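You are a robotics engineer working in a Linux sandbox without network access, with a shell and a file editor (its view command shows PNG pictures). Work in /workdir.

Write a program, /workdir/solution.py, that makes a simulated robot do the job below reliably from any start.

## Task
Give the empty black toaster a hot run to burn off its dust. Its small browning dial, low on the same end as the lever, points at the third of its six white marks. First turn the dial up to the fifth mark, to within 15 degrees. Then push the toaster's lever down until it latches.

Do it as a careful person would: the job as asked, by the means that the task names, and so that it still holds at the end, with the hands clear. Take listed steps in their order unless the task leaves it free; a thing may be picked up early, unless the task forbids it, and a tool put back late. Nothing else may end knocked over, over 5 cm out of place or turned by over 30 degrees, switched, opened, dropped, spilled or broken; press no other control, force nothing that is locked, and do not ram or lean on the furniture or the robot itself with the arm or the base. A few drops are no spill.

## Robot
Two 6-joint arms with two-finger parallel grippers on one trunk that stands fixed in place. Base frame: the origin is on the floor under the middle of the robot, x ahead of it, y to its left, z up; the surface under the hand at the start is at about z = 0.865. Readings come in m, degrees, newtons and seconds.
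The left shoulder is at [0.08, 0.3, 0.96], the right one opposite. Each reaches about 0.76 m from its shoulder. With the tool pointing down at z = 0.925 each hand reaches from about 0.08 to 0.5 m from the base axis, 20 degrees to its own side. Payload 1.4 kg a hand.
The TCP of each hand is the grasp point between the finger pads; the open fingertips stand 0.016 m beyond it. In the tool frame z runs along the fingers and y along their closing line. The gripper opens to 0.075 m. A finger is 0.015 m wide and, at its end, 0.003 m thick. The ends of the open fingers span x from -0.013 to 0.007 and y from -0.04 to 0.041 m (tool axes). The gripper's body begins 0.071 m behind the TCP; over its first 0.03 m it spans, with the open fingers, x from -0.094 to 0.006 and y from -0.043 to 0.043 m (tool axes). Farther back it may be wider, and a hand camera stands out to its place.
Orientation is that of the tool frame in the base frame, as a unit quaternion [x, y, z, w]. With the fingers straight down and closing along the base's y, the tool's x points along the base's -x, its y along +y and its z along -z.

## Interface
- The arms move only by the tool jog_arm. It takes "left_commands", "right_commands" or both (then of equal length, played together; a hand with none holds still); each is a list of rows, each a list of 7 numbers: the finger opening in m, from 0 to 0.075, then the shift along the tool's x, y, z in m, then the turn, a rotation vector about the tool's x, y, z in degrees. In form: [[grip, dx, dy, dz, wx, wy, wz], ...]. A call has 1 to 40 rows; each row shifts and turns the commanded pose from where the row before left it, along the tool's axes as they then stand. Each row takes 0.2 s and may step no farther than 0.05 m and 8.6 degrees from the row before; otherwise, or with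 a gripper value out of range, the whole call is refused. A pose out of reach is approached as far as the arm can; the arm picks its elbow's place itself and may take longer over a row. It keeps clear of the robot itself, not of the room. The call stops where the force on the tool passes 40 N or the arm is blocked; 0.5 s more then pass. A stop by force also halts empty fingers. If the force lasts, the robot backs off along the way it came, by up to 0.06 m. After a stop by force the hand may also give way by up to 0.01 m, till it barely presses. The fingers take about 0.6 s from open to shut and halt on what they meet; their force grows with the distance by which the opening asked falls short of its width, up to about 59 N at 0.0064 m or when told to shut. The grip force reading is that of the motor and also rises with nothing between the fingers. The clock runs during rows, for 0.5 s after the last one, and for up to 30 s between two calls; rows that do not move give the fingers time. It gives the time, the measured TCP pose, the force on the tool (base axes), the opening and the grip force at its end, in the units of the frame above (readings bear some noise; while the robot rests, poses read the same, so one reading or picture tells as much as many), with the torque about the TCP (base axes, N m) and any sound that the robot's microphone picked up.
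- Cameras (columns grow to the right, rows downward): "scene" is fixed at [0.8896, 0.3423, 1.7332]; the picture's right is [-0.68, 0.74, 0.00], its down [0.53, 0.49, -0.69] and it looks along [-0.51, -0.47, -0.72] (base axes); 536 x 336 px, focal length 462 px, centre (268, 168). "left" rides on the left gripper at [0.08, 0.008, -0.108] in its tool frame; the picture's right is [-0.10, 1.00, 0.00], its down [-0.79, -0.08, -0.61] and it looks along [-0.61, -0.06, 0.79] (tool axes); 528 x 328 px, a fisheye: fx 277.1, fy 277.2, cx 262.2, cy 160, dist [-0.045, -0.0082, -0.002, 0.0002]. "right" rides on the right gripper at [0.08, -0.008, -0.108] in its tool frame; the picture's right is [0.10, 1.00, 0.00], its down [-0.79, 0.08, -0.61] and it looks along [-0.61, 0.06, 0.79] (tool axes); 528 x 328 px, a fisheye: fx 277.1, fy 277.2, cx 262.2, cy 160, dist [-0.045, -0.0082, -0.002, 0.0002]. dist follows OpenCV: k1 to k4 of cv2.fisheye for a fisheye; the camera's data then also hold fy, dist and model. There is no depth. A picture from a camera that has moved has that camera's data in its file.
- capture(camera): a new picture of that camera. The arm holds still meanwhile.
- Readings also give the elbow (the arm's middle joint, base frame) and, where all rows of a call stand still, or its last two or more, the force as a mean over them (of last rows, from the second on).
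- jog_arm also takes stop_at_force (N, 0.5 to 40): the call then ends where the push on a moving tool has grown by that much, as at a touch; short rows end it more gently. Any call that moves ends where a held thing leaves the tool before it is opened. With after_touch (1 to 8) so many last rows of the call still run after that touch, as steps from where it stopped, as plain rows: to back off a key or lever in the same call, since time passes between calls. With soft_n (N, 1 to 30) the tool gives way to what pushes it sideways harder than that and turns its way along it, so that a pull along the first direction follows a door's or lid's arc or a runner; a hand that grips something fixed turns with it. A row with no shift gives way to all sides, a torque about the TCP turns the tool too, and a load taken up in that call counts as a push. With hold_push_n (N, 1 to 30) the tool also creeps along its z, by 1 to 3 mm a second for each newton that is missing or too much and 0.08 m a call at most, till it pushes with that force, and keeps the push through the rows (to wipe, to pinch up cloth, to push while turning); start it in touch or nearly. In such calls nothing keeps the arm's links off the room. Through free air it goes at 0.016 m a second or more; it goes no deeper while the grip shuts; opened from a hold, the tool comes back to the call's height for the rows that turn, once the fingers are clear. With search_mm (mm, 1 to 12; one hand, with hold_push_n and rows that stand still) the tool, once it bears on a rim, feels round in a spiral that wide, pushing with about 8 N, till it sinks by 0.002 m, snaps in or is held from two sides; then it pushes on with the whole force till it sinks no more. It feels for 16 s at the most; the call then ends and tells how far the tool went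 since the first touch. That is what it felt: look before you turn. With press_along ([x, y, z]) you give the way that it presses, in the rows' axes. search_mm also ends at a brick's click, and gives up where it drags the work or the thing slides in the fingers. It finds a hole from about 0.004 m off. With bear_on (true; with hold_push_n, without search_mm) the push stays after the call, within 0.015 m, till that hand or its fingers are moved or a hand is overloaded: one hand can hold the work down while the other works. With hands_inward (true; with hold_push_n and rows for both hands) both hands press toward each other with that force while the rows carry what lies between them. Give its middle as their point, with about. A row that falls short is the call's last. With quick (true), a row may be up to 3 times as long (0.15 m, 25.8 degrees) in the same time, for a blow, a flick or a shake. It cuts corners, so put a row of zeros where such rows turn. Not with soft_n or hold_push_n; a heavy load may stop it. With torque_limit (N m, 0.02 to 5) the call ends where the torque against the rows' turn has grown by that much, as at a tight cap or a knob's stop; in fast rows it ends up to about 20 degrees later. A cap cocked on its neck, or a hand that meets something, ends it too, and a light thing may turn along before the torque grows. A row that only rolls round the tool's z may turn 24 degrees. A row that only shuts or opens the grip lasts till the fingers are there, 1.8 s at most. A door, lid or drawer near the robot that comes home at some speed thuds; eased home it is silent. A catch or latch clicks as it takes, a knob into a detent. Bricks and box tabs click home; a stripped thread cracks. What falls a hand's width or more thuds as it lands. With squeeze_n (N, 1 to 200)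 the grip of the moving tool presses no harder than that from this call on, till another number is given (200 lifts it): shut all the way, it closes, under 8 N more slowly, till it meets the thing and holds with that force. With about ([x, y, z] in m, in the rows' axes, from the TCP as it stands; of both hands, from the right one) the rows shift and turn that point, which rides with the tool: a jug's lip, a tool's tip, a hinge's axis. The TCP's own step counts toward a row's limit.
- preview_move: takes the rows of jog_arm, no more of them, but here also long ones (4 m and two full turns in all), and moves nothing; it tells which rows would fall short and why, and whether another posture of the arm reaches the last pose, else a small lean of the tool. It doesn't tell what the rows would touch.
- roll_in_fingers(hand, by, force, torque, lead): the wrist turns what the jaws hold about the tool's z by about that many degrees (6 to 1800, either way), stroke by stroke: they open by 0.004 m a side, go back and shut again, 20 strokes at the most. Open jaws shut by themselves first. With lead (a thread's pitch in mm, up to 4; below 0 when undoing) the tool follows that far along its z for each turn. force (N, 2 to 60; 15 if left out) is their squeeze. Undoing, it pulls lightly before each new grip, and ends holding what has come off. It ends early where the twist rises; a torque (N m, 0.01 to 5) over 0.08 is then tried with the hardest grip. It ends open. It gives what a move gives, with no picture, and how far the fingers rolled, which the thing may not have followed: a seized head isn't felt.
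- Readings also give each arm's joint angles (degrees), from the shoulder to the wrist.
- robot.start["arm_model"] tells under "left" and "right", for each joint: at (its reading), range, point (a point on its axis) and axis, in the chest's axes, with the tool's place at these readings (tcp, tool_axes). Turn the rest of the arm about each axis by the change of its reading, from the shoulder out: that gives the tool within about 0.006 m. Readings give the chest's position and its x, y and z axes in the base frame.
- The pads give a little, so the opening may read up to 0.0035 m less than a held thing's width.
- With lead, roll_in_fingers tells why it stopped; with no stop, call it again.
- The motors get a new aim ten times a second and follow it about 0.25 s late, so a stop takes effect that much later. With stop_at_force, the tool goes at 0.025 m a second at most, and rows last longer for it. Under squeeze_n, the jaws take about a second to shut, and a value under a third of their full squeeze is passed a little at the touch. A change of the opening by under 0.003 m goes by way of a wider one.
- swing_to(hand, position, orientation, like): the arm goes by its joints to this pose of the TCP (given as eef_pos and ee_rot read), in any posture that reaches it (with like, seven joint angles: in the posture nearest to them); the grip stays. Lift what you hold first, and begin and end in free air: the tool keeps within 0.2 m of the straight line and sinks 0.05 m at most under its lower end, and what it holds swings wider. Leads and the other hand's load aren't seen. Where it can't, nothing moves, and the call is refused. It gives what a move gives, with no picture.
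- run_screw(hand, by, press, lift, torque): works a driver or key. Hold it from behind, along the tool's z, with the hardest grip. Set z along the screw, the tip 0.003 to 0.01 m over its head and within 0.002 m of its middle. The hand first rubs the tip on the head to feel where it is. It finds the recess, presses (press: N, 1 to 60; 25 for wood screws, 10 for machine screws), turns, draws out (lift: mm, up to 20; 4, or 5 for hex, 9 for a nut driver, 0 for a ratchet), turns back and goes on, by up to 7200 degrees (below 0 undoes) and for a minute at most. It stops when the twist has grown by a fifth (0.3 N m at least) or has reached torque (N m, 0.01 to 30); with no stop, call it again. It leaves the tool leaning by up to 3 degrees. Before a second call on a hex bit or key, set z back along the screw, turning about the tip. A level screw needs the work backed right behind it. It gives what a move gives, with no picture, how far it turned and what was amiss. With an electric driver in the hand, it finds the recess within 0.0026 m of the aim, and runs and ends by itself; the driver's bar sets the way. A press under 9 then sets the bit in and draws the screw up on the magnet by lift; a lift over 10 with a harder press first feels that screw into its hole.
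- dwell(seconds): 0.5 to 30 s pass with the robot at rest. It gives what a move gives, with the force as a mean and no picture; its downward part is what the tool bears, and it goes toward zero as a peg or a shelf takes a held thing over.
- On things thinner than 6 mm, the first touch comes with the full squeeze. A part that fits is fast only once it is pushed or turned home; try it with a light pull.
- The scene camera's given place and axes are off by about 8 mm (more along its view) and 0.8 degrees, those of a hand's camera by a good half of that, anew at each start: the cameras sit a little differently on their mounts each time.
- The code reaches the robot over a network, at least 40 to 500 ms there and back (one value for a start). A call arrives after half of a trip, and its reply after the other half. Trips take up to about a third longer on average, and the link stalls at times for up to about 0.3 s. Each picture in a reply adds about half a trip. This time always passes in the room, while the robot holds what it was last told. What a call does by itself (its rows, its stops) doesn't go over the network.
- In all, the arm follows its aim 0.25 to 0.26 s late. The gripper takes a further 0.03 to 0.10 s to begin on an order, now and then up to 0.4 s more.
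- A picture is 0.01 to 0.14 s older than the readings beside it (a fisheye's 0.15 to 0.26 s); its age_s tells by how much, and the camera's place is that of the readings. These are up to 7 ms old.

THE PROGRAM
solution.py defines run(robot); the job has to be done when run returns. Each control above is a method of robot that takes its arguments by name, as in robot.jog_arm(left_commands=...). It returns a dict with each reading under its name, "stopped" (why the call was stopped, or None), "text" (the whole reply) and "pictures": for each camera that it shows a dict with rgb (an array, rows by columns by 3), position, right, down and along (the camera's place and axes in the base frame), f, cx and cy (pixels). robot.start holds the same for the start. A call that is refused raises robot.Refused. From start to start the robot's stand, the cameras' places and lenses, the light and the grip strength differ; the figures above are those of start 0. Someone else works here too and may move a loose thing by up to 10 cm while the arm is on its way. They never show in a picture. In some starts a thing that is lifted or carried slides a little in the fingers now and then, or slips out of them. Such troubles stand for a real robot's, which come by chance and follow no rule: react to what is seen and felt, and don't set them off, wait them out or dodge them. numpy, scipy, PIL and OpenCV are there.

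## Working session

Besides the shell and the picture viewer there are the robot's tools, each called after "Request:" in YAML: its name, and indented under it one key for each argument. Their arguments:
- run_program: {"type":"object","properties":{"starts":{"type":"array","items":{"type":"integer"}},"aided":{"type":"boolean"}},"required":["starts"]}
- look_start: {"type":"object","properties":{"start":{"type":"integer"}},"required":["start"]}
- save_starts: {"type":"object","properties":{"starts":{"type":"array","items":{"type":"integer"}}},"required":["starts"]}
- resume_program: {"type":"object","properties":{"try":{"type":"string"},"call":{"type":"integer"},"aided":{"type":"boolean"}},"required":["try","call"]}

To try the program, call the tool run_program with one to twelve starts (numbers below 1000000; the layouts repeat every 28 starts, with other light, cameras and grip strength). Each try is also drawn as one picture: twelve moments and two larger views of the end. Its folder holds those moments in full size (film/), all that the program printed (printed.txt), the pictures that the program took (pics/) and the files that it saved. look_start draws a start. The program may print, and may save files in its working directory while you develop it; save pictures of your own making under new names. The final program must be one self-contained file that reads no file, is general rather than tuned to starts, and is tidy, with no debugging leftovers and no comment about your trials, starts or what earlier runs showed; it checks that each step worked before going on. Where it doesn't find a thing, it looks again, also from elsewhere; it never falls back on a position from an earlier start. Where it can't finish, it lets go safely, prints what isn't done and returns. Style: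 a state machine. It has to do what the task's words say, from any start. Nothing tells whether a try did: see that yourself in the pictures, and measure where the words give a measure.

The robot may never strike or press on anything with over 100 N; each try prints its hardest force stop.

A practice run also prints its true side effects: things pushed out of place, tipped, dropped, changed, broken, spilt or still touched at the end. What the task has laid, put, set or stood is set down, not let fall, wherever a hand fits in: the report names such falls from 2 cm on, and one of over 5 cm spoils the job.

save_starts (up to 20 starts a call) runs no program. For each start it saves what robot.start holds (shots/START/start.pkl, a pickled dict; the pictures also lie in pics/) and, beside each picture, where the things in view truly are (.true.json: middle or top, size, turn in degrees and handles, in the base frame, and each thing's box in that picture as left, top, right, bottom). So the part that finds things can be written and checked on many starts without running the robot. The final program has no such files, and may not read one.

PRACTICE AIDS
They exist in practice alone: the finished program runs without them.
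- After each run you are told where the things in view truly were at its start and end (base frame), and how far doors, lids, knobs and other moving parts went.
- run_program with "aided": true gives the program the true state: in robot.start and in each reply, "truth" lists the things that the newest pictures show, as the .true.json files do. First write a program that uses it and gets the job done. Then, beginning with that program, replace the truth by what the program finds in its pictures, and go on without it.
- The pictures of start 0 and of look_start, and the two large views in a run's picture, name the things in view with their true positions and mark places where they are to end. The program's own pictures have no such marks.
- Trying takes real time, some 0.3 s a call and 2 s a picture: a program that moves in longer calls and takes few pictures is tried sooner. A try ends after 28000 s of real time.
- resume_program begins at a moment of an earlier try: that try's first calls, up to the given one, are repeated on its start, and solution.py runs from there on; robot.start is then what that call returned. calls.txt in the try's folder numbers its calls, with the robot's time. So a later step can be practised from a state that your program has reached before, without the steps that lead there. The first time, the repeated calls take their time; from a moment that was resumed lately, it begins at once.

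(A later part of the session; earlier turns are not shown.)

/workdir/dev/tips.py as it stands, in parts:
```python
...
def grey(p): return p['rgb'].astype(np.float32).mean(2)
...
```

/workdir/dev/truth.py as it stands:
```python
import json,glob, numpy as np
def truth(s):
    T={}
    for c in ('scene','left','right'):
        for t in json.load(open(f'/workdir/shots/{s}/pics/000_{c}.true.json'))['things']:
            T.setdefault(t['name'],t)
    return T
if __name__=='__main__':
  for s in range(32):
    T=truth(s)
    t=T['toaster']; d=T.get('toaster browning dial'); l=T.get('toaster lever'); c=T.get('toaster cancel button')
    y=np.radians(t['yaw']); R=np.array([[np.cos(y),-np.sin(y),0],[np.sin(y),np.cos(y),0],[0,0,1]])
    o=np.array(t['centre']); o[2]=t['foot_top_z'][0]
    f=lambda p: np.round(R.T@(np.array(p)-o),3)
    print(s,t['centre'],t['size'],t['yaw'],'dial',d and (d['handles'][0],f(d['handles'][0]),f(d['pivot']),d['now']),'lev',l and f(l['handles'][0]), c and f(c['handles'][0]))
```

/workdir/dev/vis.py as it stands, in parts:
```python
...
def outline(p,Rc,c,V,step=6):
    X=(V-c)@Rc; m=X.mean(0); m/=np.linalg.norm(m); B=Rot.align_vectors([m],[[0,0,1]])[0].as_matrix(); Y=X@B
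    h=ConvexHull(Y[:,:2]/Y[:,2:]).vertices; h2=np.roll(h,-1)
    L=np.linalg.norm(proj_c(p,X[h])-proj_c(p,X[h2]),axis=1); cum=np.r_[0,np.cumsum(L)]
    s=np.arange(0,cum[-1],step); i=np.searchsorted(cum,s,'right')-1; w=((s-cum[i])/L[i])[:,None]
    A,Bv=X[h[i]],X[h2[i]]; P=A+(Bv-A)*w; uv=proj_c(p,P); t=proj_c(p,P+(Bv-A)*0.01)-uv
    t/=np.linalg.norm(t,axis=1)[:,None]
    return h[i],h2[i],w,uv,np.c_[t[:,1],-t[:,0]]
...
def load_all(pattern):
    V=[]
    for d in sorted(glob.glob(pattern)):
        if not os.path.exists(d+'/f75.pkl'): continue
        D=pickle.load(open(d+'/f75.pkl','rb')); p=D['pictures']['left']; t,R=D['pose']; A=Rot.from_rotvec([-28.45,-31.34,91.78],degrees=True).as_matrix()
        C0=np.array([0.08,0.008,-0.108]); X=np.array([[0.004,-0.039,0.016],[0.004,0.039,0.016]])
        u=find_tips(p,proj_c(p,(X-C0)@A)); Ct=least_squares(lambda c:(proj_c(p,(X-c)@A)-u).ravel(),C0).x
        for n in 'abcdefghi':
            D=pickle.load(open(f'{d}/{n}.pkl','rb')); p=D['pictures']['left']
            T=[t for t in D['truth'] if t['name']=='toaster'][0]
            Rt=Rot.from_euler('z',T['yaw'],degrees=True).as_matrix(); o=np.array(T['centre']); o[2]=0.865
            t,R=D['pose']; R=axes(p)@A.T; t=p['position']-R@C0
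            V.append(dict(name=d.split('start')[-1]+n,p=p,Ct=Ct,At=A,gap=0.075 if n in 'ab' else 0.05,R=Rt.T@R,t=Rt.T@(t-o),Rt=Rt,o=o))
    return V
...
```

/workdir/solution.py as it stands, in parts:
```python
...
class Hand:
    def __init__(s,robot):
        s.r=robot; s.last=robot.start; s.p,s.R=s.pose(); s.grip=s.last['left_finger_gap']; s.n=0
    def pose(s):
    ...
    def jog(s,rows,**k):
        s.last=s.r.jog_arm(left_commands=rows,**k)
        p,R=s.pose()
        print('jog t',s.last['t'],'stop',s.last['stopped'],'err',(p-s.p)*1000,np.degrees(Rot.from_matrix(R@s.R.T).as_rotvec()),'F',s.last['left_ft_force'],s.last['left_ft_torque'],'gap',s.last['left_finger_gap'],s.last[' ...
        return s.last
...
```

```bash
cd /workdir; cat > dev/core.py <<'E'
"""Turn the toaster's browning dial up to its fifth mark, then latch its lever.

The slot plate in the scene picture tells roughly where the toaster stands. The
hand camera then fixes it against the fingertips, by its outline and the marks
round the dial, and does so anew before every step close to it.

Toaster frame: the origin is on the counter under its middle; facing the lever
end, x runs to the right, y into the toaster and z up. Units: m, degrees, N.
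"""
import itertools

import cv2
import numpy as np
from scipy import ndimage
from scipy.optimize import least_squares
from scipy.spatial import ConvexHull
from scipy.spatial.transform import Rotation

COUNTER_Z = 0.865

# The toaster. Dial angles run clockwise from the first mark, which is on top.
HEIGHT = 0.19
SECTIONS = [  # height, half width and half length of the shell's rounded sections
    (0.0015, 0.0860, 0.1356), (0.02, 0.0864, 0.1396), (0.09, 0.0848, 0.1388),
    (0.14, 0.0832, 0.1369), (0.168, 0.0813, 0.1330), (0.182, 0.0789, 0.1261),
    (HEIGHT, 0.0767, 0.1122)]
SQUARENESS = 3.67
PLATE_HALF = (0.0525, 0.093)
SLOT_SPAN, SLOT_HALF_LENGTH = (0.012, 0.044), 0.085
DIAL = np.array([0.03, -0.135, 0.038])
DIAL_DEPTH = 0.011
DIAL_WIDTH = 0.022
MARK_RADIUS, MARK_SIZE = 0.0224, 0.005
MARK_ANGLES = 50.0 * np.arange(6)
LEVER_TOP = np.array([0.0, -0.150, 0.165])
LEVER_TRAVEL = 0.076

# The hand, in the tool frame; a finger's y is counted from its pad.
FULL_GAP = 0.075
TIP = np.array([-0.0015, 0.0, 0.016])
TIP_CORNER = np.array([0.004, 0.0015, 0.016])
FINGER = np.array([
    [0.004, 0, 0.016], [-0.007, 0, 0.016], [0.004, 0.003, 0.016], [0.005, 0.016, -0.024],
    [0.005, 0.024, -0.046], [0.005, 0.026, -0.06], [0.005, 0, -0.062],
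    [-0.06, 0, -0.056], [-0.06, 0.024, -0.056]])
PALM = np.array(list(itertools.product((0.006, -0.09), (-0.045, 0.045), (-0.063, -0.12))))

# The job.
GOAL_ANGLE = MARK_ANGLES[4]
GOAL_AIM, GOAL_LIMIT = 4.0, 11.0
DIAL_PITCH = 33.0               # keeps the camera off the counter and the palm off the shell
ROLL_RANGE = (26.0, 60.0)       # keeps the palm off the lever and the counter
DIAL_GAP = 0.044
DIAL_SQUEEZE = 15.0
GRIP_OUT = 0.0055               # from the shell to the middle of the fingertips
LEVER_PITCH = 24.0


def ring(radius, angles, out=0.0):
    """Points round the dial's axis, `out` in front of the shell."""
    a = np.radians(angles)
    x, z = radius * np.sin(a), radius * np.cos(a)
    return DIAL + np.stack([x, np.full_like(x, -out), z], axis=-1)


def shell_points():
    a = (np.arange(48) + 0.5) * 2 * np.pi / 48
    c, s = np.cos(a), np.sin(a)
    r = (abs(c) ** SQUARENESS + abs(s) ** SQUARENESS) ** (-1 / SQUARENESS)
    return np.concatenate([np.c_[w * r * c, l * r * s, np.full(48, z)] for z, w, l in SECTIONS])


MARKS = ring(MARK_RADIUS, MARK_ANGLES)
SHELL = shell_points()


# ---------------------------------------------------------------- geometry

class Pose:
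    """A rigid motion; calling it on points carries them into the outer frame."""

    def __init__(self, rot=np.eye(3), pos=(0.0, 0.0, 0.0)):
        self.rot, self.pos = rot, np.asarray(pos, float)

    def __call__(self, points):
        return np.asarray(points) @ self.rot.T + self.pos

    def __matmul__(self, other):
        return Pose(self.rot @ other.rot, self(other.pos))

    def inv(self):
        return Pose(self.rot.T, -self.rot.T @ self.pos)

    def shifted(self, by):
        return Pose(self.rot, self.pos + by)

    def turn(self):
        return Rotation.from_matrix(self.rot).as_rotvec(degrees=True)


def rotation(vector):
    return Rotation.from_rotvec(vector, degrees=True).as_matrix()


def about(point, vector):
    rot = rotation(vector)
    return Pose(rot, point - rot @ point)


def facing(tip, pitch, roll=0.0):
    """Tool pose with the fingertips at `tip`, pointing along y but pitched down, then rolled about y."""
    c, s = np.cos(np.radians(pitch)), np.sin(np.radians(pitch))
    rot = rotation([0, roll, 0]) @ np.array([[0, -s, -c], [-1, 0, 0], [0, c, -s]]).T
    return Pose(rot, np.asarray(tip) - rot @ TIP)


class Picture:
    """A grey picture with its lens; `pose` is the camera's place as read."""

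    def __init__(self, data):
        self.grey = data["rgb"].astype(np.float32).mean(axis=2)
        axes = np.array([data["right"], data["down"], data["along"]]).T
        self.pose = Pose(Rotation.from_matrix(axes).as_matrix(), data["position"])
        self.focal = np.array([data["f"], data.get("fy", data["f"])])
        self.centre = np.array([data["cx"], data["cy"]])
        self.dist = data.get("dist")

    def _stretch(self, angle):
        return np.polyval([*self.dist[::-1], 1.0], angle ** 2)

    def project(self, points):
        """Pixels of points given in the camera frame."""
        xy, z = points[..., :2], points[..., 2:]
        if self.dist is None:
            return self.centre + self.focal * xy / np.maximum(z, 1e-6)
        r = np.maximum(np.linalg.norm(xy, axis=-1, keepdims=True), 1e-9)
        angle = np.arctan2(r, z)
        return self.centre + self.focal * xy / r * angle * self._stretch(angle)

    def rays(self, pixels):
        """Directions, in the camera frame, of a hand camera's pixels."""
        xy = (pixels - self.centre) / self.focal
        angle = r = np.maximum(np.linalg.norm(xy, axis=-1, keepdims=True), 1e-9)
        for _ in range(10):
            angle = r / self._stretch(angle)
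        return np.c_[xy / r * np.sin(angle), np.cos(angle)]

    def blurred(self, sigma):
        return cv2.GaussianBlur(self.grey, (0, 0), sigma)


def sample(image, pixels, order=1, outside=0):
    return ndimage.map_coordinates(image, [pixels[..., 1], pixels[..., 0]], order=order, cval=outside)


# ---------------------------------------------------------------- seeing

def find_plate(picture):
    """The toaster's pose by the bright plate round its slots, lever end towards the robot; or None."""
    image = picture.blurred(0.7)

    def grid(half_x, half_y, cell):
        nx, ny = round(half_x / cell), round(half_y / cell)
        return np.meshgrid(cell * np.arange(-nx, nx + 1), cell * np.arange(-ny, ny + 1))

    def search(middle, half, yaws, cell):
        x, y = np.abs(grid(PLATE_HALF[0] + 0.014, PLATE_HALF[1] + 0.014, cell))
        model = np.where((x < PLATE_HALF[0]) & (y < PLATE_HALF[1]), 1.0, 0.25)
        model[(x > SLOT_SPAN[0]) & (x < SLOT_SPAN[1]) & (y < SLOT_HALF_LENGTH)] = 0.0
        model = cv2.GaussianBlur(model.astype(np.float32), (0, 0), 0.003 / cell)
        x, y = grid(half, half, cell)
        plane = np.dstack([x, y, np.zeros_like(x)])
        best = (-1.0, middle, 0.0)
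        for yaw in yaws:
            points = Pose(rotation([0, 0, yaw]), middle)(plane)
            pixels = picture.project(picture.pose.inv()(points)).astype(np.float32)
            top = cv2.remap(image, pixels[..., 0], pixels[..., 1], cv2.INTER_LINEAR)
            _, score, _, (i, j) = cv2.minMaxLoc(cv2.matchTemplate(top, model, cv2.TM_CCOEFF_NORMED))
            if score > best[0]:
                best = (score, points[j + model.shape[0] // 2, i + model.shape[1] // 2], yaw)
        return best

    _, middle, yaw = search(np.array([0.6, 0.0, COUNTER_Z + HEIGHT]), 0.6, np.arange(0, 180, 4), 0.004)
    score, middle, yaw = search(middle, 0.13, yaw + np.arange(-4, 4.1, 0.5), 0.002)
    if score < 0.6:
        return None
    if rotation([0, 0, yaw])[:2, 1] @ middle[:2] < 0:
        yaw += 180
    return Pose(rotation([0, 0, yaw]), middle - [0, 0, HEIGHT])


def find_mount(picture, tool):
    """The camera's true place in the tool frame, by the open fingertips over the counter; or None."""
    mount = tool.inv() @ picture.pose
    corners = (TIP_CORNER + [0, FULL_GAP / 2, 0]) * [[1, -1, 1], [1, 1, 1]]
    image, seen = picture.blurred(0.8), []
    for u, v in picture.project(mount.inv()(corners)).astype(int):
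        window = cv2.resize(image[v - 32:v + 50, u - 34:u + 35], None, fx=4, fy=4,
                            interpolation=cv2.INTER_CUBIC)
        dark, light = np.percentile(window, 3), np.median(window[:40])
        labels, _ = ndimage.label(window < dark + 0.45 * (light - dark))
        at_bottom = labels[-1][labels[-1] > 0]
        if light < 1.3 * dark or not len(at_bottom):
            return None
        rows, columns = np.nonzero(labels == np.bincount(at_bottom).argmax())
        top = rows.min()
        seen.append([u - 34.5 + (columns[rows < top + 8].mean() + 0.5) / 4, v - 32.5 + top / 4])
    fit = least_squares(lambda by: (picture.project(mount.shifted(by).inv()(corners)) - seen).ravel(),
                        np.zeros(3))
    if np.abs(fit.fun).max() > 2.5 or np.linalg.norm(fit.x) > 0.025:
        return None
    return mount.shifted(fit.x)


def hidden_pixels(picture, mount, gap):
    """Mask of what the hand itself and the lens's dark rim cover."""
    rows, columns = np.indices(picture.grey.shape)
    mask = np.uint8(np.hypot(columns - picture.centre[0], rows - picture.centre[1]) > 0.9 * picture.focal[0])
    finger = FINGER + [0, gap / 2, 0]
    for part in (finger, finger * [1, -1, 1], PALM):
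        lines = np.concatenate([np.linspace(a, b, 6) for a, b in itertools.combinations(part, 2)])
        cv2.fillConvexPoly(mask, cv2.convexHull(np.int32(picture.project(mount.inv()(lines)))), 1)
    return mask


def bright_spots(picture, hidden, size):
    """Middles of the bright specks, about `size` pixels tall, that lie on a dark ground."""
    smooth = picture.blurred(0.22 * size)
    ground = cv2.medianBlur(np.uint8(picture.grey), int(1.5 * size) * 2 + 1).astype(np.float32)
    relief, sharp = smooth - ground, picture.blurred(0.6) - ground
    h = round(0.75 * size)
    dy, dx = np.mgrid[-h:h + 1, -h:h + 1]
    disc = np.hypot(dx, dy) <= h + 0.3
    rim = disc & (np.hypot(dx, dy) > h - 0.7)
    peaks = (relief == ndimage.maximum_filter(relief, int(size / 2) * 2 + 1)) & (relief > 6)
    peaks &= ground < np.percentile(picture.grey[40:-40, 60:-60], [10, 85]).mean()
    peaks &= cv2.dilate(hidden, np.ones((h, h))) == 0
    spots = []
    for v, u in np.argwhere(peaks[h:-h, h:-h]) + h:
        window = np.s_[v - h:v + h + 1, u - h:u + h + 1]
        contrast = smooth[v, u] - np.percentile(smooth[window][rim], 80)
        if contrast > 3:
            weight = np.clip(sharp[window] - 0.3 * sharp[window][disc].max(), 0, None) * disc
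            spots.append((contrast, u + np.average(dx, weights=weight), v + np.average(dy, weights=weight)))
    return np.array(sorted(spots, reverse=True)[:60]).reshape(-1, 3)[:, 1:]


def find_marks(picture, hidden, camera, within):
    """The dial's marks (points and pixels) up to `within` from where a camera at `camera` expects them."""
    size = max(MARK_SIZE * picture.focal[0] / np.linalg.norm(DIAL - camera.pos), 4.5)
    pixels = bright_spots(picture, hidden, size)
    rays = picture.rays(pixels) @ camera.rot.T
    hits = camera.pos + rays * (DIAL[1] - camera.pos[1]) / np.maximum(rays[:, 1:2], 1e-3)
    near = np.linalg.norm(hits - DIAL, axis=1) < within + MARK_RADIUS
    pixels, spots = pixels[near], hits[near, 0] + 1j * hits[near, 2]
    model = MARKS[:, 0] + 1j * MARKS[:, 2]
    best, found = 3.3, (MARKS[:0], pixels[:0])
    for a, b in itertools.combinations(range(len(model)), 2):
        scale = (spots[None] - spots[:, None]) / (model[b] - model[a])
        for i, j in np.argwhere((abs(scale) > 0.55) & (abs(scale) < 1.7) & (abs(np.angle(scale)) < 0.38)):
            miss = abs((spots - spots[i]) / scale[i, j] - (model - model[a])[:, None]) / 0.003
            score = np.clip(1 - miss.min(axis=1) ** 2, 0, None).sum()
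            if score > best:
                met = miss.min(axis=1) < 1
                best, found = score, (MARKS[met], pixels[miss.argmin(axis=1)[met]])
    return found


def find_outline(picture, hidden, camera, reach):
    """Dark-to-light edges within `reach` pixels of the shell's outline.

    Gives the shell's points, the edges' pixels, their normals, and how many places were looked at.
    """
    seen = camera.inv()(SHELL)
    aimed = seen @ Rotation.align_vectors([seen.mean(axis=0)], [[0, 0, 1]])[0].as_matrix()
    first = ConvexHull(aimed[:, :2] / aimed[:, 2:]).vertices
    corners = picture.project(seen[first])
    lengths = np.r_[0, np.cumsum(np.linalg.norm(np.roll(corners, -1, axis=0) - corners, axis=1))]
    place = np.interp(np.arange(0, lengths[-1], 5), lengths, np.arange(len(lengths)))
    side = place.astype(int)
    along = (SHELL[np.roll(first, -1)] - SHELL[first])[side]
    points = SHELL[first][side] + along * (place - side)[:, None]
    pixels = picture.project(camera.inv()(points))
    tangents = picture.project(camera.inv()(points + 0.01 * along)) - pixels
    normals = tangents[:, ::-1] * [1, -1] / np.linalg.norm(tangents, axis=1, keepdims=True)

    steps = np.arange(-reach - 4, reach + 4.1, 0.5)
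    lines = pixels[:, None] + steps[:, None] * normals[:, None]
    free = ~sample(hidden, lines, order=0, outside=1).any(axis=1)
    points, pixels, normals = points[free], pixels[free], normals[free]
    profile = sample(picture.blurred(0.8), lines[free])
    rise = profile[:, 4:] - profile[:, :-4]
    row, peak = np.arange(len(rise)), rise[:, 6:-6].argmax(axis=1) + 6
    around = peak[:, None] + np.arange(-3, 4)
    weight = np.clip(rise[row[:, None], around] - 0.5 * rise[row, peak][:, None], 1e-6, None)
    pixels = pixels + normals * np.average(steps[around + 2], axis=1, weights=weight)[:, None]
    clear = (rise[row, peak] > 12) & (profile[row, peak + 8] > 1.35 * profile[row, peak - 4])
    return points[clear], pixels[clear], normals[clear], len(row)


def fix_camera(picture, hidden, expected, within, slack):
    """The camera's pose in the toaster frame and the number of marks seen; or None.

    The guess `expected` may be off by `within` in place and is trusted to about `slack` degrees.
    """
    marks, mark_pixels = find_marks(picture, hidden, expected, within)

    def moved(x):
        return Pose(rotation(x[:3]) @ expected.rot, expected.pos + x[3:] / 1000)

    def mark_errors(x):
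        return (picture.project(moved(x).inv()(marks)) - mark_pixels).ravel()

    def edge_errors(x, points, pixels, normals):
        return ((picture.project(moved(x).inv()(points)) - pixels) * normals).sum(axis=1)

    def errors(x, *edges):
        of_edges = edge_errors(x, *edges) if edges else []
        return np.r_[mark_errors(x) / 0.35, np.arcsinh(of_edges), x[:3] / slack, x[3:] / (1000 * within)]

    x = least_squares(errors, np.zeros(6)).x
    for reach in (10, 6, 3) if len(marks) else (20, 12, 6, 3):
        if moved(x).pos[1] > DIAL[1] - 0.06:
            return None
        *edges, tried = find_outline(picture, hidden, moved(x), reach)
        x = least_squares(errors, x, args=edges).x
    fitting = (abs(edge_errors(x, *edges)) < 1.5).sum()
    if fitting < max(0.4 * tried, 12 if len(marks) else 30) or (abs(mark_errors(x)) > 2.5).any():
        return None
    return moved(x), len(marks)


def read_pointer(picture, hidden, camera):
    """The angle of the white line on the dial's face, or None."""
    angles = np.arange(0.0, 360.0, 2.0)
    radii = np.linspace(0.0055, 0.009, 5)[:, None]
    pixels = picture.project(camera.inv()(ring(radii, angles, DIAL_DEPTH)))
    face = sample(picture.blurred(0.6), pixels)
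    face = (face - np.median(face)) * (1 - sample(hidden, pixels, order=0, outside=1))
    line = np.median(face, axis=0)
    offset = (angles - angles[line.argmax()] + 180) % 360 - 180
    if line.max() < max(10, 1.6 * line[abs(offset) > 35].max()):
        return None
    weight = np.clip(face.mean(axis=0) - 0.35 * line.max(), 0, None) * (abs(offset) < 30)
    angle = angles[line.argmax()] + np.average(offset, weights=weight + 1e-9)
    return (angle + 55) % 360 - 55


# ---------------------------------------------------------------- moving

class Arm:
    """One arm. Moves are reckoned from the measured pose, so repeating one takes up the joints' lag."""

    def __init__(self, robot, side):
        self.robot, self.side = robot, side
        self.reply = robot.start
        self.grip = FULL_GAP

    def reading(self, name):
        return self.reply[f"{self.side}_{name}"]

    @property
    def pose(self):
        return Pose(Rotation.from_quat(self.reading("ee_rot")).as_matrix(), self.reading("eef_pos"))

    def play(self, rows, **options):
        """Run the rows and two still ones; true if nothing stopped them."""
        rows = [[self.grip, *map(float, row)] for row in rows + [np.zeros(6)] * 2]
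        for first in range(0, len(rows), 40):
            self.reply = self.robot.jog_arm(**{f"{self.side}_commands": rows[first:first + 40]}, **options)
            if self.reply["stopped"]:
                return False
        return True

    def move(self, *goals, step=0.025, turn=5.0, **options):
        rows, here = [], self.pose
        for goal in goals:
            leg = here.inv() @ goal
            count = int(max(np.linalg.norm(leg.pos) / step, np.linalg.norm(leg.turn()) / turn)) + 1
            shift, twist = leg.pos / count, leg.turn() / count
            rows += [np.r_[rotation(twist * k).T @ shift, twist] for k in range(count)]
            here = goal
        return self.play(rows, **options)

    def set_grip(self, gap, **options):
        self.grip = gap
        return self.play([np.zeros(6)] * 2, **options)

    def picture(self, camera=None):
        camera = camera or self.side
        return Picture(self.robot.capture(camera=camera)["pictures"][camera])


# ---------------------------------------------------------------- the job

class Job:
    """The state machine: each state is a method that returns the next state, or None at the end."""

    def __init__(self, robot):
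        self.robot = robot
        self.arm = Arm(robot, "left")
        self.mount = None       # the camera in the tool frame
        self.toaster = None     # the toaster frame, in the base frame as the arm reads it
        self.angle = None       # the dial's angle in the last picture
        self.roll = ROLL_RANGE[0]
        self.stroke = 0.0

    @property
    def tool(self):
        return self.toaster.inv() @ self.arm.pose

    @property
    def tip(self):
        return self.tool(TIP)

    def go(self, *goals, **options):
        return self.arm.move(*(self.toaster @ goal for goal in goals), **options)

    def look(self, within=0.03, slack=1.5, need_marks=True):
        """Fix the toaster and read its dial in a new picture; true if the toaster was found."""
        picture = self.arm.picture()
        hidden = hidden_pixels(picture, self.mount, self.arm.reading("finger_gap"))
        fix = fix_camera(picture, hidden, self.tool @ self.mount, within, slack)
        self.angle = None
        if fix is None or (need_marks and not fix[1]):
            return False
        self.toaster = self.arm.pose @ self.mount @ fix[0].inv()
        if fix[1]:
            self.angle = read_pointer(picture, hidden, fix[0])
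        return True

    def steer(self, goal, tolerance, tries=4, need_marks=True, **options):
        """Go to `goal` and correct by sight till the fingertips are within `tolerance` along each axis."""
        for _ in range(tries):
            self.go(goal, **options)
            if not self.look(need_marks=need_marks):
                return False
            if (abs(self.tip - goal(TIP)) < tolerance).all() and np.linalg.norm((goal.inv() @ self.tool).turn()) < 3:
                return True
        return False

    def at_dial(self, out):
        return facing(DIAL - [0, out, 0], DIAL_PITCH, self.roll)

    def calibrate(self):
        self.arm.move(self.arm.pose.shifted([0, 0, 0.12]))
        self.mount = find_mount(self.arm.picture(), self.arm.pose)
        return self.locate if self.mount else None

    def locate(self):
        self.toaster = find_plate(self.arm.picture("scene"))
        return self.view if self.toaster else None

    def view(self):
        self.go(facing([0.015, -0.32, 0.12], 38))
        if not self.look(within=0.17, slack=5):
            return None
        self.go(facing([0.02, -0.23, 0.075], 35, 10))
        if not self.look(within=0.12, slack=3):
            return None
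        return self.plan

    def plan(self):
        remaining = GOAL_ANGLE - self.angle
        if abs(remaining) < GOAL_AIM:
            return self.lever
        self.stroke = remaining / np.ceil(abs(remaining) / (ROLL_RANGE[1] - ROLL_RANGE[0] + 1))
        self.roll = ROLL_RANGE[0] + max(-self.stroke, 0)
        return self.grip

    def grip(self):
        self.arm.grip = DIAL_GAP
        if not self.steer(self.at_dial(0.04).shifted([0, 0, 0.006]), [0.006, 0.008, 0.008]):
            return None
        if not self.steer(self.at_dial(0.02), [0.004, 0.005, 0.004], step=0.008):
            return None
        if not self.steer(self.at_dial(GRIP_OUT), [0.003, 0.0018, 0.004], step=0.005, stop_at_force=18):
            return None
        self.arm.set_grip(0.0, squeeze_n=DIAL_SQUEEZE)
        self.look(need_marks=False)
        return self.turn

    def turn(self):
        start = self.tool
        self.go(*(about(DIAL, [0, a, 0]) @ start for a in np.linspace(0, self.stroke, 11)[1:]))
        self.look(need_marks=False)
        self.arm.set_grip(DIAL_GAP)
        self.look()
        self.go(self.tool.shifted([0, -0.04, 0.006]), step=0.012)
        if not self.look():
            return None
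        return self.plan

    def lever(self):
        self.go(facing([0.01, -0.22, 0.08], LEVER_PITCH))
        self.look()
        self.arm.set_grip(0.0)
        self.go(facing([0.0, -0.2, 0.18], LEVER_PITCH))
        self.look(need_marks=False)
        if not self.steer(facing(LEVER_TOP + [0, 0, 0.022], LEVER_PITCH), [0.005, 0.003, 0.006], need_marks=False):
            return None
        for _ in range(16):
            goal = LEVER_TOP.copy()
            goal[2] = self.tip[2] - 0.01
            self.go(facing(goal, LEVER_PITCH), step=0.005)
            self.look(need_marks=False)
            if "click" in self.arm.reply["text"] or self.arm.reading("ft_force")[2] > 28:
                break
        self.go(self.tool.shifted([0, -0.003, 0.04]), step=0.01)
        self.look(need_marks=False)
        self.go(self.tool.shifted([0, -0.07, 0.0]))
        self.arm.set_grip(FULL_GAP)
        self.go(facing([0.0, -0.24, 0.12], 40))
        self.look()
        self.arm.picture("scene")
        return None


def run(robot):
    state = Job(robot).calibrate
    while state:
        state = state()
E
cat > dev/hooks.py <<'E'


# ---- development hooks
import pickle
np.set_printoptions(precision=1, suppress=True, linewidth=200)
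_play, _look, _pic = Arm.play, Job.look, Arm.picture
_S = dict(n=0)
def play(self, rows, **o):
    r = _play(self, rows, **o)
    known = ('left_', 'right_', 'chest', 't:', 'left joints', 'right joints')
    extra = [l for l in self.reply['text'].split('\n') if not l.startswith(known)]
    keys = {k: v for k, v in self.reply.items() if not k.startswith(('left', 'right', 'chest')) and k not in ('text', 't', 'truth', 'pictures', 'stopped')}
    print('  jog t=%.1f n=%d' % (self.reply['t'], len(rows)), 'F', self.reading('ft_force'), 'gap', self.reading('finger_gap'), self.reading('finger_force'), 'elbow', self.reading('joint angles')[3], extra or '', keys or '')
    for t in self.reply.get('truth', []):
        if t['name'] in ('toaster browning dial', 'toaster lever'): print('      true', t['name'][8:], t['now'], end='')
        if t['name'] == 'toaster': print('      true', t['centre'], t['yaw'], end='')
    if self.reply.get('truth'): print()
    return r
def picture(self, camera=None):
    camera = camera or self.side
    r = self.robot.capture(camera=camera); _S['data'] = r['pictures'][camera]; _S['truth'] = r.get('truth')
    return Picture(_S['data'])
def look(self, *a, **k):
    before = self.tool
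    ok = _look(self, *a, **k); _S['n'] += 1
    T = self.tool; z = T.rot[:, 2]; y = T.rot[:, 1]
    tr = {t['name']: t for t in _S['truth'] or []}
    print('look', _S['n'], ok, 'tip-dial', (self.tip - DIAL) * 1000, 'tip-lever', (self.tip - LEVER_TOP) * 1000, 'pitch %.1f roll %.1f yaw %.1f' % (np.degrees(np.arccos(z[1])), np.degrees(np.arctan2(y[2], -y[0])), np.degrees(np.arcsin(y[1]))),
          'jump', (self.tip - before(TIP)) * 1000, Pose(T.rot @ before.rot.T).turn(), 'angle', self.angle and round(self.angle, 1),
          [tr[n]['now'] for n in ('toaster browning dial', 'toaster lever') if n in tr] or '', (tr['toaster']['centre'], tr['toaster']['yaw']) if 'toaster' in tr else '')
    pk = lambda P: (P.rot, P.pos)
    pickle.dump(dict(data=_S['data'], ok=ok, before=pk(before), after=pk(T), mount=pk(self.mount), read=pk(self.arm.pose), gap=self.arm.reading('finger_gap'), args=(a, k), angle=self.angle, truth=_S['truth'], state=_S.get('state'), t=self.arm.reply['t']), open('look%03d.pkl' % _S['n'], 'wb'))
    return ok
Arm.play, Job.look, Arm.picture = play, look, picture
def _wrap(name):
    f = getattr(Job, name)
    def g(self):
        print('==', name); _S['state'] = name
        return f(self)
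    g.__name__ = name
    setattr(Job, name, g)
import inspect
for _n, _f in list(vars(Job).items()):
    if inspect.isfunction(_f) and _f.__code__.co_argcount == 1 and not _n.startswith('_') and _n != 'look': _wrap(_n)
E
cat dev/core.py dev/hooks.py > solution.py
cd dev; cat > t1.py <<'E'
import pickle, time, numpy as np
from core import *
from truth import truth
np.set_printoptions(precision=1,suppress=True,linewidth=170)
for s in range(32):
    D=pickle.load(open(f'/workdir/shots/{s}/start.pkl','rb')); t0=time.time()
    P=find_plate(Picture(D['pictures']['scene'])); T=truth(s)['toaster']
    m=find_mount(Picture(D['pictures']['left']),Pose(Rotation.from_quat(D['left_ee_rot']).as_matrix(),D['left_eef_pos']))
    print(s,P and ((P.pos[:2]-T['centre'][:2])*1000,P.turn()[2].round(1)),round(time.time()-t0,2),m and m.pos*1000)
V=pickle.load(open('ba.pkl','rb'))[0]
for v in V:
    pic=Picture(v['p']); mount=Pose(v['At'],v['Ct']); hid=hidden_pixels(pic,mount,v['gap']); t0=time.time()
    f=fix_camera(pic,hid,Pose(v['R'],v['t'])@mount,0.17,5)
    if f is None: print(v['name'],None); continue
    G=Pose(v['Rc'],v['c'])
    print(v['name'],f[1],Pose(f[0].rot@G.rot.T).turn(),((f[0]@mount.inv())(TIP)-(G@mount.inv())(TIP))*1000,read_pointer(pic,hid,f[0]),round(time.time()-t0,2))
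E
python3 t1.py
```

```text
0 None 0.37 [  76.4    9.4 -100.9]
1 None 0.32 [  72.6    8.  -107.5]
2 None 0.33 [  78.4   14.4 -109.1]
3 None 0.32 [ 70.6   6.9 -99.6]
4 None 0.34 [  81.4    9.  -108. ]
5 None 0.34 [ 69.7   9.7 -97.7]
6 None 0.32 [  78.9    6.4 -109.4]
7 None 0.32 [  74.3    4.  -102. ]
8 None 0.32 [  79.     5.  -106.4]
9 None 0.31 [  80.6    9.5 -110.2]
10 None 0.33 [  77.2    4.4 -104. ]
11 None 0.35 [  81.6    7.  -109.8]
12 None 0.34 [  76.3    9.1 -103.1]
13 None 0.32 [  77.9    4.9 -106.2]
14 None 0.34 [  75.4   11.6 -101.2]
15 None 0.34 [  79.     6.2 -112.4]
16 (array([20.5,  4.6]), np.float64(-139.0)) 0.35 [  76.8    4.6 -108.2]
17 None 0.34 [  76.5    6.9 -105.6]
18 None 0.36 [  72.7    5.3 -100.4]
19 None 0.32 [  79.2   10.1 -107.8]
20 None 0.36 [  84.1    5.8 -110. ]
21 None 0.32 [  83.3    7.1 -110.8]
22 None 0.32 [  74.2    4.2 -105.6]
23 None 0.32 [  77.1    8.9 -107.5]
24 None 0.33 [  81.5    9.2 -105.3]
25 None 0.33 [  81.1    3.3 -113.1]
26 None 0.35 [  79.     8.9 -103.3]
27 None 0.32 [  82.1    5.6 -106. ]
28 None 0.34 [  85.3   10.3 -109.8]
29 None 0.36 [  82.7    8.8 -107.2]
30 None 0.38 [  81.     8.6 -113. ]
31 None 0.37 [  76.7    9.8 -101.2]
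1a 6 [-0.2  0.1  0.1] [0.4 0.4 0.7] 97.22158285266022 0.05
1b 6 [0.1 0.  0.1] [ 0.1  0.1 -0.2] 98.31149726964162 0.04
1c 6 [-0.   0.1  0.1] [0.1 0.1 0. ] 98.40820696390836 0.05
1d 6 [-0.   0.1  0. ] [ 0.  -0.   0.1] 98.55361150919697 0.04
1e 6 [-0.   0.   0.1] [0.1 0.1 0. ] 98.14456905460429 0.04
1f 6 [ 0.2  0.3 -0. ] [-0.1  0.1 -0.4] 101.25433807707608 0.04
1g 5 [0.  0.1 0.2] [ 0.5  0.2 -0.2] 99.91950021108573 0.05
1h 6 [0.1 0.  0. ] [ 0.   0.  -0.2] 99.52645748579312 0.05
2a 6 [0.1 0.1 0.1] [ 0.5  0.4 -0.3] 98.02073970476783 0.04
2b 6 [-0.5  0.1  0. ] [0.1 0.6 0.9] 97.87288791664832 0.04
2c 6 [-0.   0.1  0.1] [0.1 0.1 0.1] 98.12630160866746 0.05
2d 6 [0.1 0.1 0.2] [ 0.3  0.4 -0. ] 98.09886733350913 0.04
2e 4 [-0.   0.   0.1] [0.2 0.  0.2] 97.88499905478943 0.04
2f 6 [-0.2  0.2 -0.1] [-0.2  0.2  0.1] 99.70915802805081 0.04
2g 5 [ 0.5 -0.5 -0.1] [ 0.3  0.8 -0.8] 96.56025435218157 0.04
2h 6 [-0.2  0.5  0.1] [0.6 0.3 0.6] 99.31621128345648 0.04
4a 6 [0.  0.1 0.1] [ 0.5  0.3 -0.2] 99.24541619844459 0.04
4b 6 [-0.3  0.2  0. ] [0.1 0.3 0.5] 99.85160382447901 0.04
4c 6 [-0.   0.1  0. ] [0.1 0.1 0.1] 98.2183023706229 0.05
4d 5 [0.  0.1 0.3] [0.3 0.3 0. ] 98.72424792931986 0.04
4e 5 [0.1 0.1 0.2] [0.2 0.2 0. ] 99.01564418374477 0.04
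4f 6 [-0.6  0.  -0.1] [-0.5  0.4  0.7] 98.54066045698158 0.04
4g 6 [-0.3  0.  -0. ] [-0.2 -0.7  0.4] 99.7813209512563 0.04
4h 6 [-0. -0.  0.] [0.2 0.1 0. ] 98.46538396169368 0.04
5a 6 [-0.1  0.1 -0. ] [-0.   0.4  0.5] 97.79870798871036 0.04
5b 6 [-0.9  0.2  0. ] [0.2 0.4 1.6] 98.62577524219418 0.04
5c 6 [-0.4  0.1  0.1] [0.2 0.2 0.4] 97.48003565481952 0.04
5d 5 [0.  0.1 0.1] [0.1 0.1 0.1] 98.506427451299 0.05
5e 4 [-0. -0.  0.] [0.1 0.  0.1] 99.39809782038745 0.04
5f 6 [-0.5  0.1 -0. ] [-0.3  0.4  0.5] 99.6090336329479 0.04
5g 6 [-0.6  0.2 -0.1] [-0.3 -0.6  0.9] 98.19054653278164 0.04
5h 6 [-0.4  0.5  0.1] [0.9 0.7 0.9] 98.88810047206135 0.05
7a 6 [-0.   0.1  0.1] [ 0.4  0.4 -0.1] 99.3387243279603 0.05
7b 6 [-0.5  0.2  0.1] [0.4 0.5 1. ] 98.38805495118203 0.05
7c 6 [-0.2  0.1  0.1] [0.1 0.2 0.2] 98.11244430842783 0.06
7d 6 [0.2 0.1 0.1] [ 0.1  0.3 -0.1] 98.18863872454341 0.06
7e 5 [0.  0.1 0.1] [0.1 0.1 0. ] 98.03452455188221 0.06
7f 6 [-0.2  0.1  0. ] [-0.2  0.4  0.1] 100.38821234680341 0.05
7g 6 [-0.3  0.1 -0.1] [-0.2 -0.4  0.6] 98.0754969260048 0.05
7h 6 [-0.4  0.2  0.1] [0.3 0.6 0.6] 98.00812923677148 0.05
```

```bash
cd /workdir/dev; python3 - <<'E'
s=open('core.py').read()
s=s.replace("""        model = cv2.GaussianBlur(model.astype(np.float32), (0, 0), 0.003 / cell)
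""","""        model = cv2.GaussianBlur(model.astype(np.float32), (0, 0), 0.003 / cell)
        model = (model - model.mean()) / (model.std() * model.size)
        box = model.shape[::-1]
""")
s=s.replace("""            _, score, _, (i, j) = cv2.minMaxLoc(cv2.matchTemplate(top, model, cv2.TM_CCOEFF_NORMED))
            if score > best[0]:
                best = (score, points[j + model.shape[0] // 2, i + model.shape[1] // 2], yaw)
""","""            variance = cv2.blur(top ** 2, box) - cv2.blur(top, box) ** 2
            _, score, _, (i, j) = cv2.minMaxLoc(cv2.filter2D(top, -1, model) / np.sqrt(variance + 25))
            if score > best[0]:
                best = (score, points[j, i], yaw)
""")
s=s.replace("    if score < 0.6:\n","    print('score',round(score,2))\n    if score < 0.6:\n")
open('core.py','w').write(s)
E
python3 t1.py | head -64 | paste - -; sed -i "/print('score'/d" core.py
```

```text
score 0.91	0 (array([  2.2, -13.9]), np.float64(-140.0)) 0.65 [  76.4    9.4 -100.9]
score 0.91	1 (array([-10.5,   7.3]), np.float64(-139.5)) 0.64 [  72.6    8.  -107.5]
score 0.89	2 (array([-5.3,  0.8]), np.float64(-140.0)) 0.63 [  78.4   14.4 -109.1]
score 0.93	3 (array([ 15.6, -23.6]), np.float64(-139.5)) 0.64 [ 70.6   6.9 -99.6]
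score 0.95	4 (array([ 4.1, -3.9]), np.float64(-140.0)) 0.63 [  81.4    9.  -108. ]
score 0.94	5 (array([-3.5,  4.9]), np.float64(-140.0)) 0.63 [ 69.7   9.7 -97.7]
score 0.96	6 (array([0.9, 3.2]), np.float64(-140.0)) 0.66 [  78.9    6.4 -109.4]
score 0.97	7 (array([ 5.6, -2.7]), np.float64(-139.0)) 0.59 [  74.3    4.  -102. ]
score 0.94	8 (array([-25.5, -18.7]), np.float64(-139.5)) 0.58 [  79.     5.  -106.4]
score 0.93	9 (array([ 12. , -16.2]), np.float64(-140.5)) 0.58 [  80.6    9.5 -110.2]
score 0.94	10 (array([-3.9,  2.4]), np.float64(-140.0)) 0.59 [  77.2    4.4 -104. ]
score 0.92	11 (array([-9.9, -3. ]), np.float64(-140.0)) 0.66 [  81.6    7.  -109.8]
score 0.86	12 (array([-11.2,  11.4]), np.float64(-139.5)) 0.59 [  76.3    9.1 -103.1]
score 0.95	13 (array([ -5.3, -14.5]), np.float64(-140.0)) 0.58 [  77.9    4.9 -106.2]
score 0.94	14 (array([20.1, -1.4]), np.float64(-140.5)) 0.61 [  75.4   11.6 -101.2]
score 0.93	15 (array([ 7.3, -4.4]), np.float64(-140.0)) 0.58 [  79.     6.2 -112.4]
score 0.96	16 (array([20.5,  4.6]), np.float64(-139.0)) 0.6 [  76.8    4.6 -108.2]
score 0.89	17 (array([ 5.2, -8.6]), np.float64(-141.5)) 0.6 [  76.5    6.9 -105.6]
score 0.93	18 (array([13.3,  3.8]), np.float64(-140.0)) 0.59 [  72.7    5.3 -100.4]
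score 0.92	19 (array([-12.4, -15.6]), np.float64(-140.0)) 0.63 [  79.2   10.1 -107.8]
score 0.96	20 (array([-0.5, -7.8]), np.float64(-139.5)) 0.64 [  84.1    5.8 -110. ]
score 0.93	21 (array([ 12.2, -10.6]), np.float64(-139.5)) 0.6 [  83.3    7.1 -110.8]
score 0.92	22 (array([-10.5,   7.3]), np.float64(-140.0)) 0.57 [  74.2    4.2 -105.6]
score 0.9	23 (array([  0.1, -18.1]), np.float64(-140.5)) 0.58 [  77.1    8.9 -107.5]
score 0.93	24 (array([0.5, 3.4]), np.float64(-139.0)) 0.6 [  81.5    9.2 -105.3]
score 0.94	25 (array([ 8.1, -8.8]), np.float64(-140.0)) 0.58 [  81.1    3.3 -113.1]
score 0.9	26 (array([-11.9, -25.6]), np.float64(-139.5)) 0.57 [  79.     8.9 -103.3]
score 0.88	27 (array([-11.2,  -1.5]), np.float64(-140.0)) 0.58 [  82.1    5.6 -106. ]
score 0.94	28 (array([-3.7, -0.6]), np.float64(-139.5)) 0.58 [  85.3   10.3 -109.8]
score 0.96	29 (array([ 13.4, -11.8]), np.float64(-139.0)) 0.6 [  82.7    8.8 -107.2]
score 0.96	30 (array([2.1, 4.4]), np.float64(-139.0)) 0.58 [  81.     8.6 -113. ]
score 0.96	31 (array([  8.1, -11.6]), np.float64(-139.0)) 0.57 [  76.7    9.8 -101.2]
```

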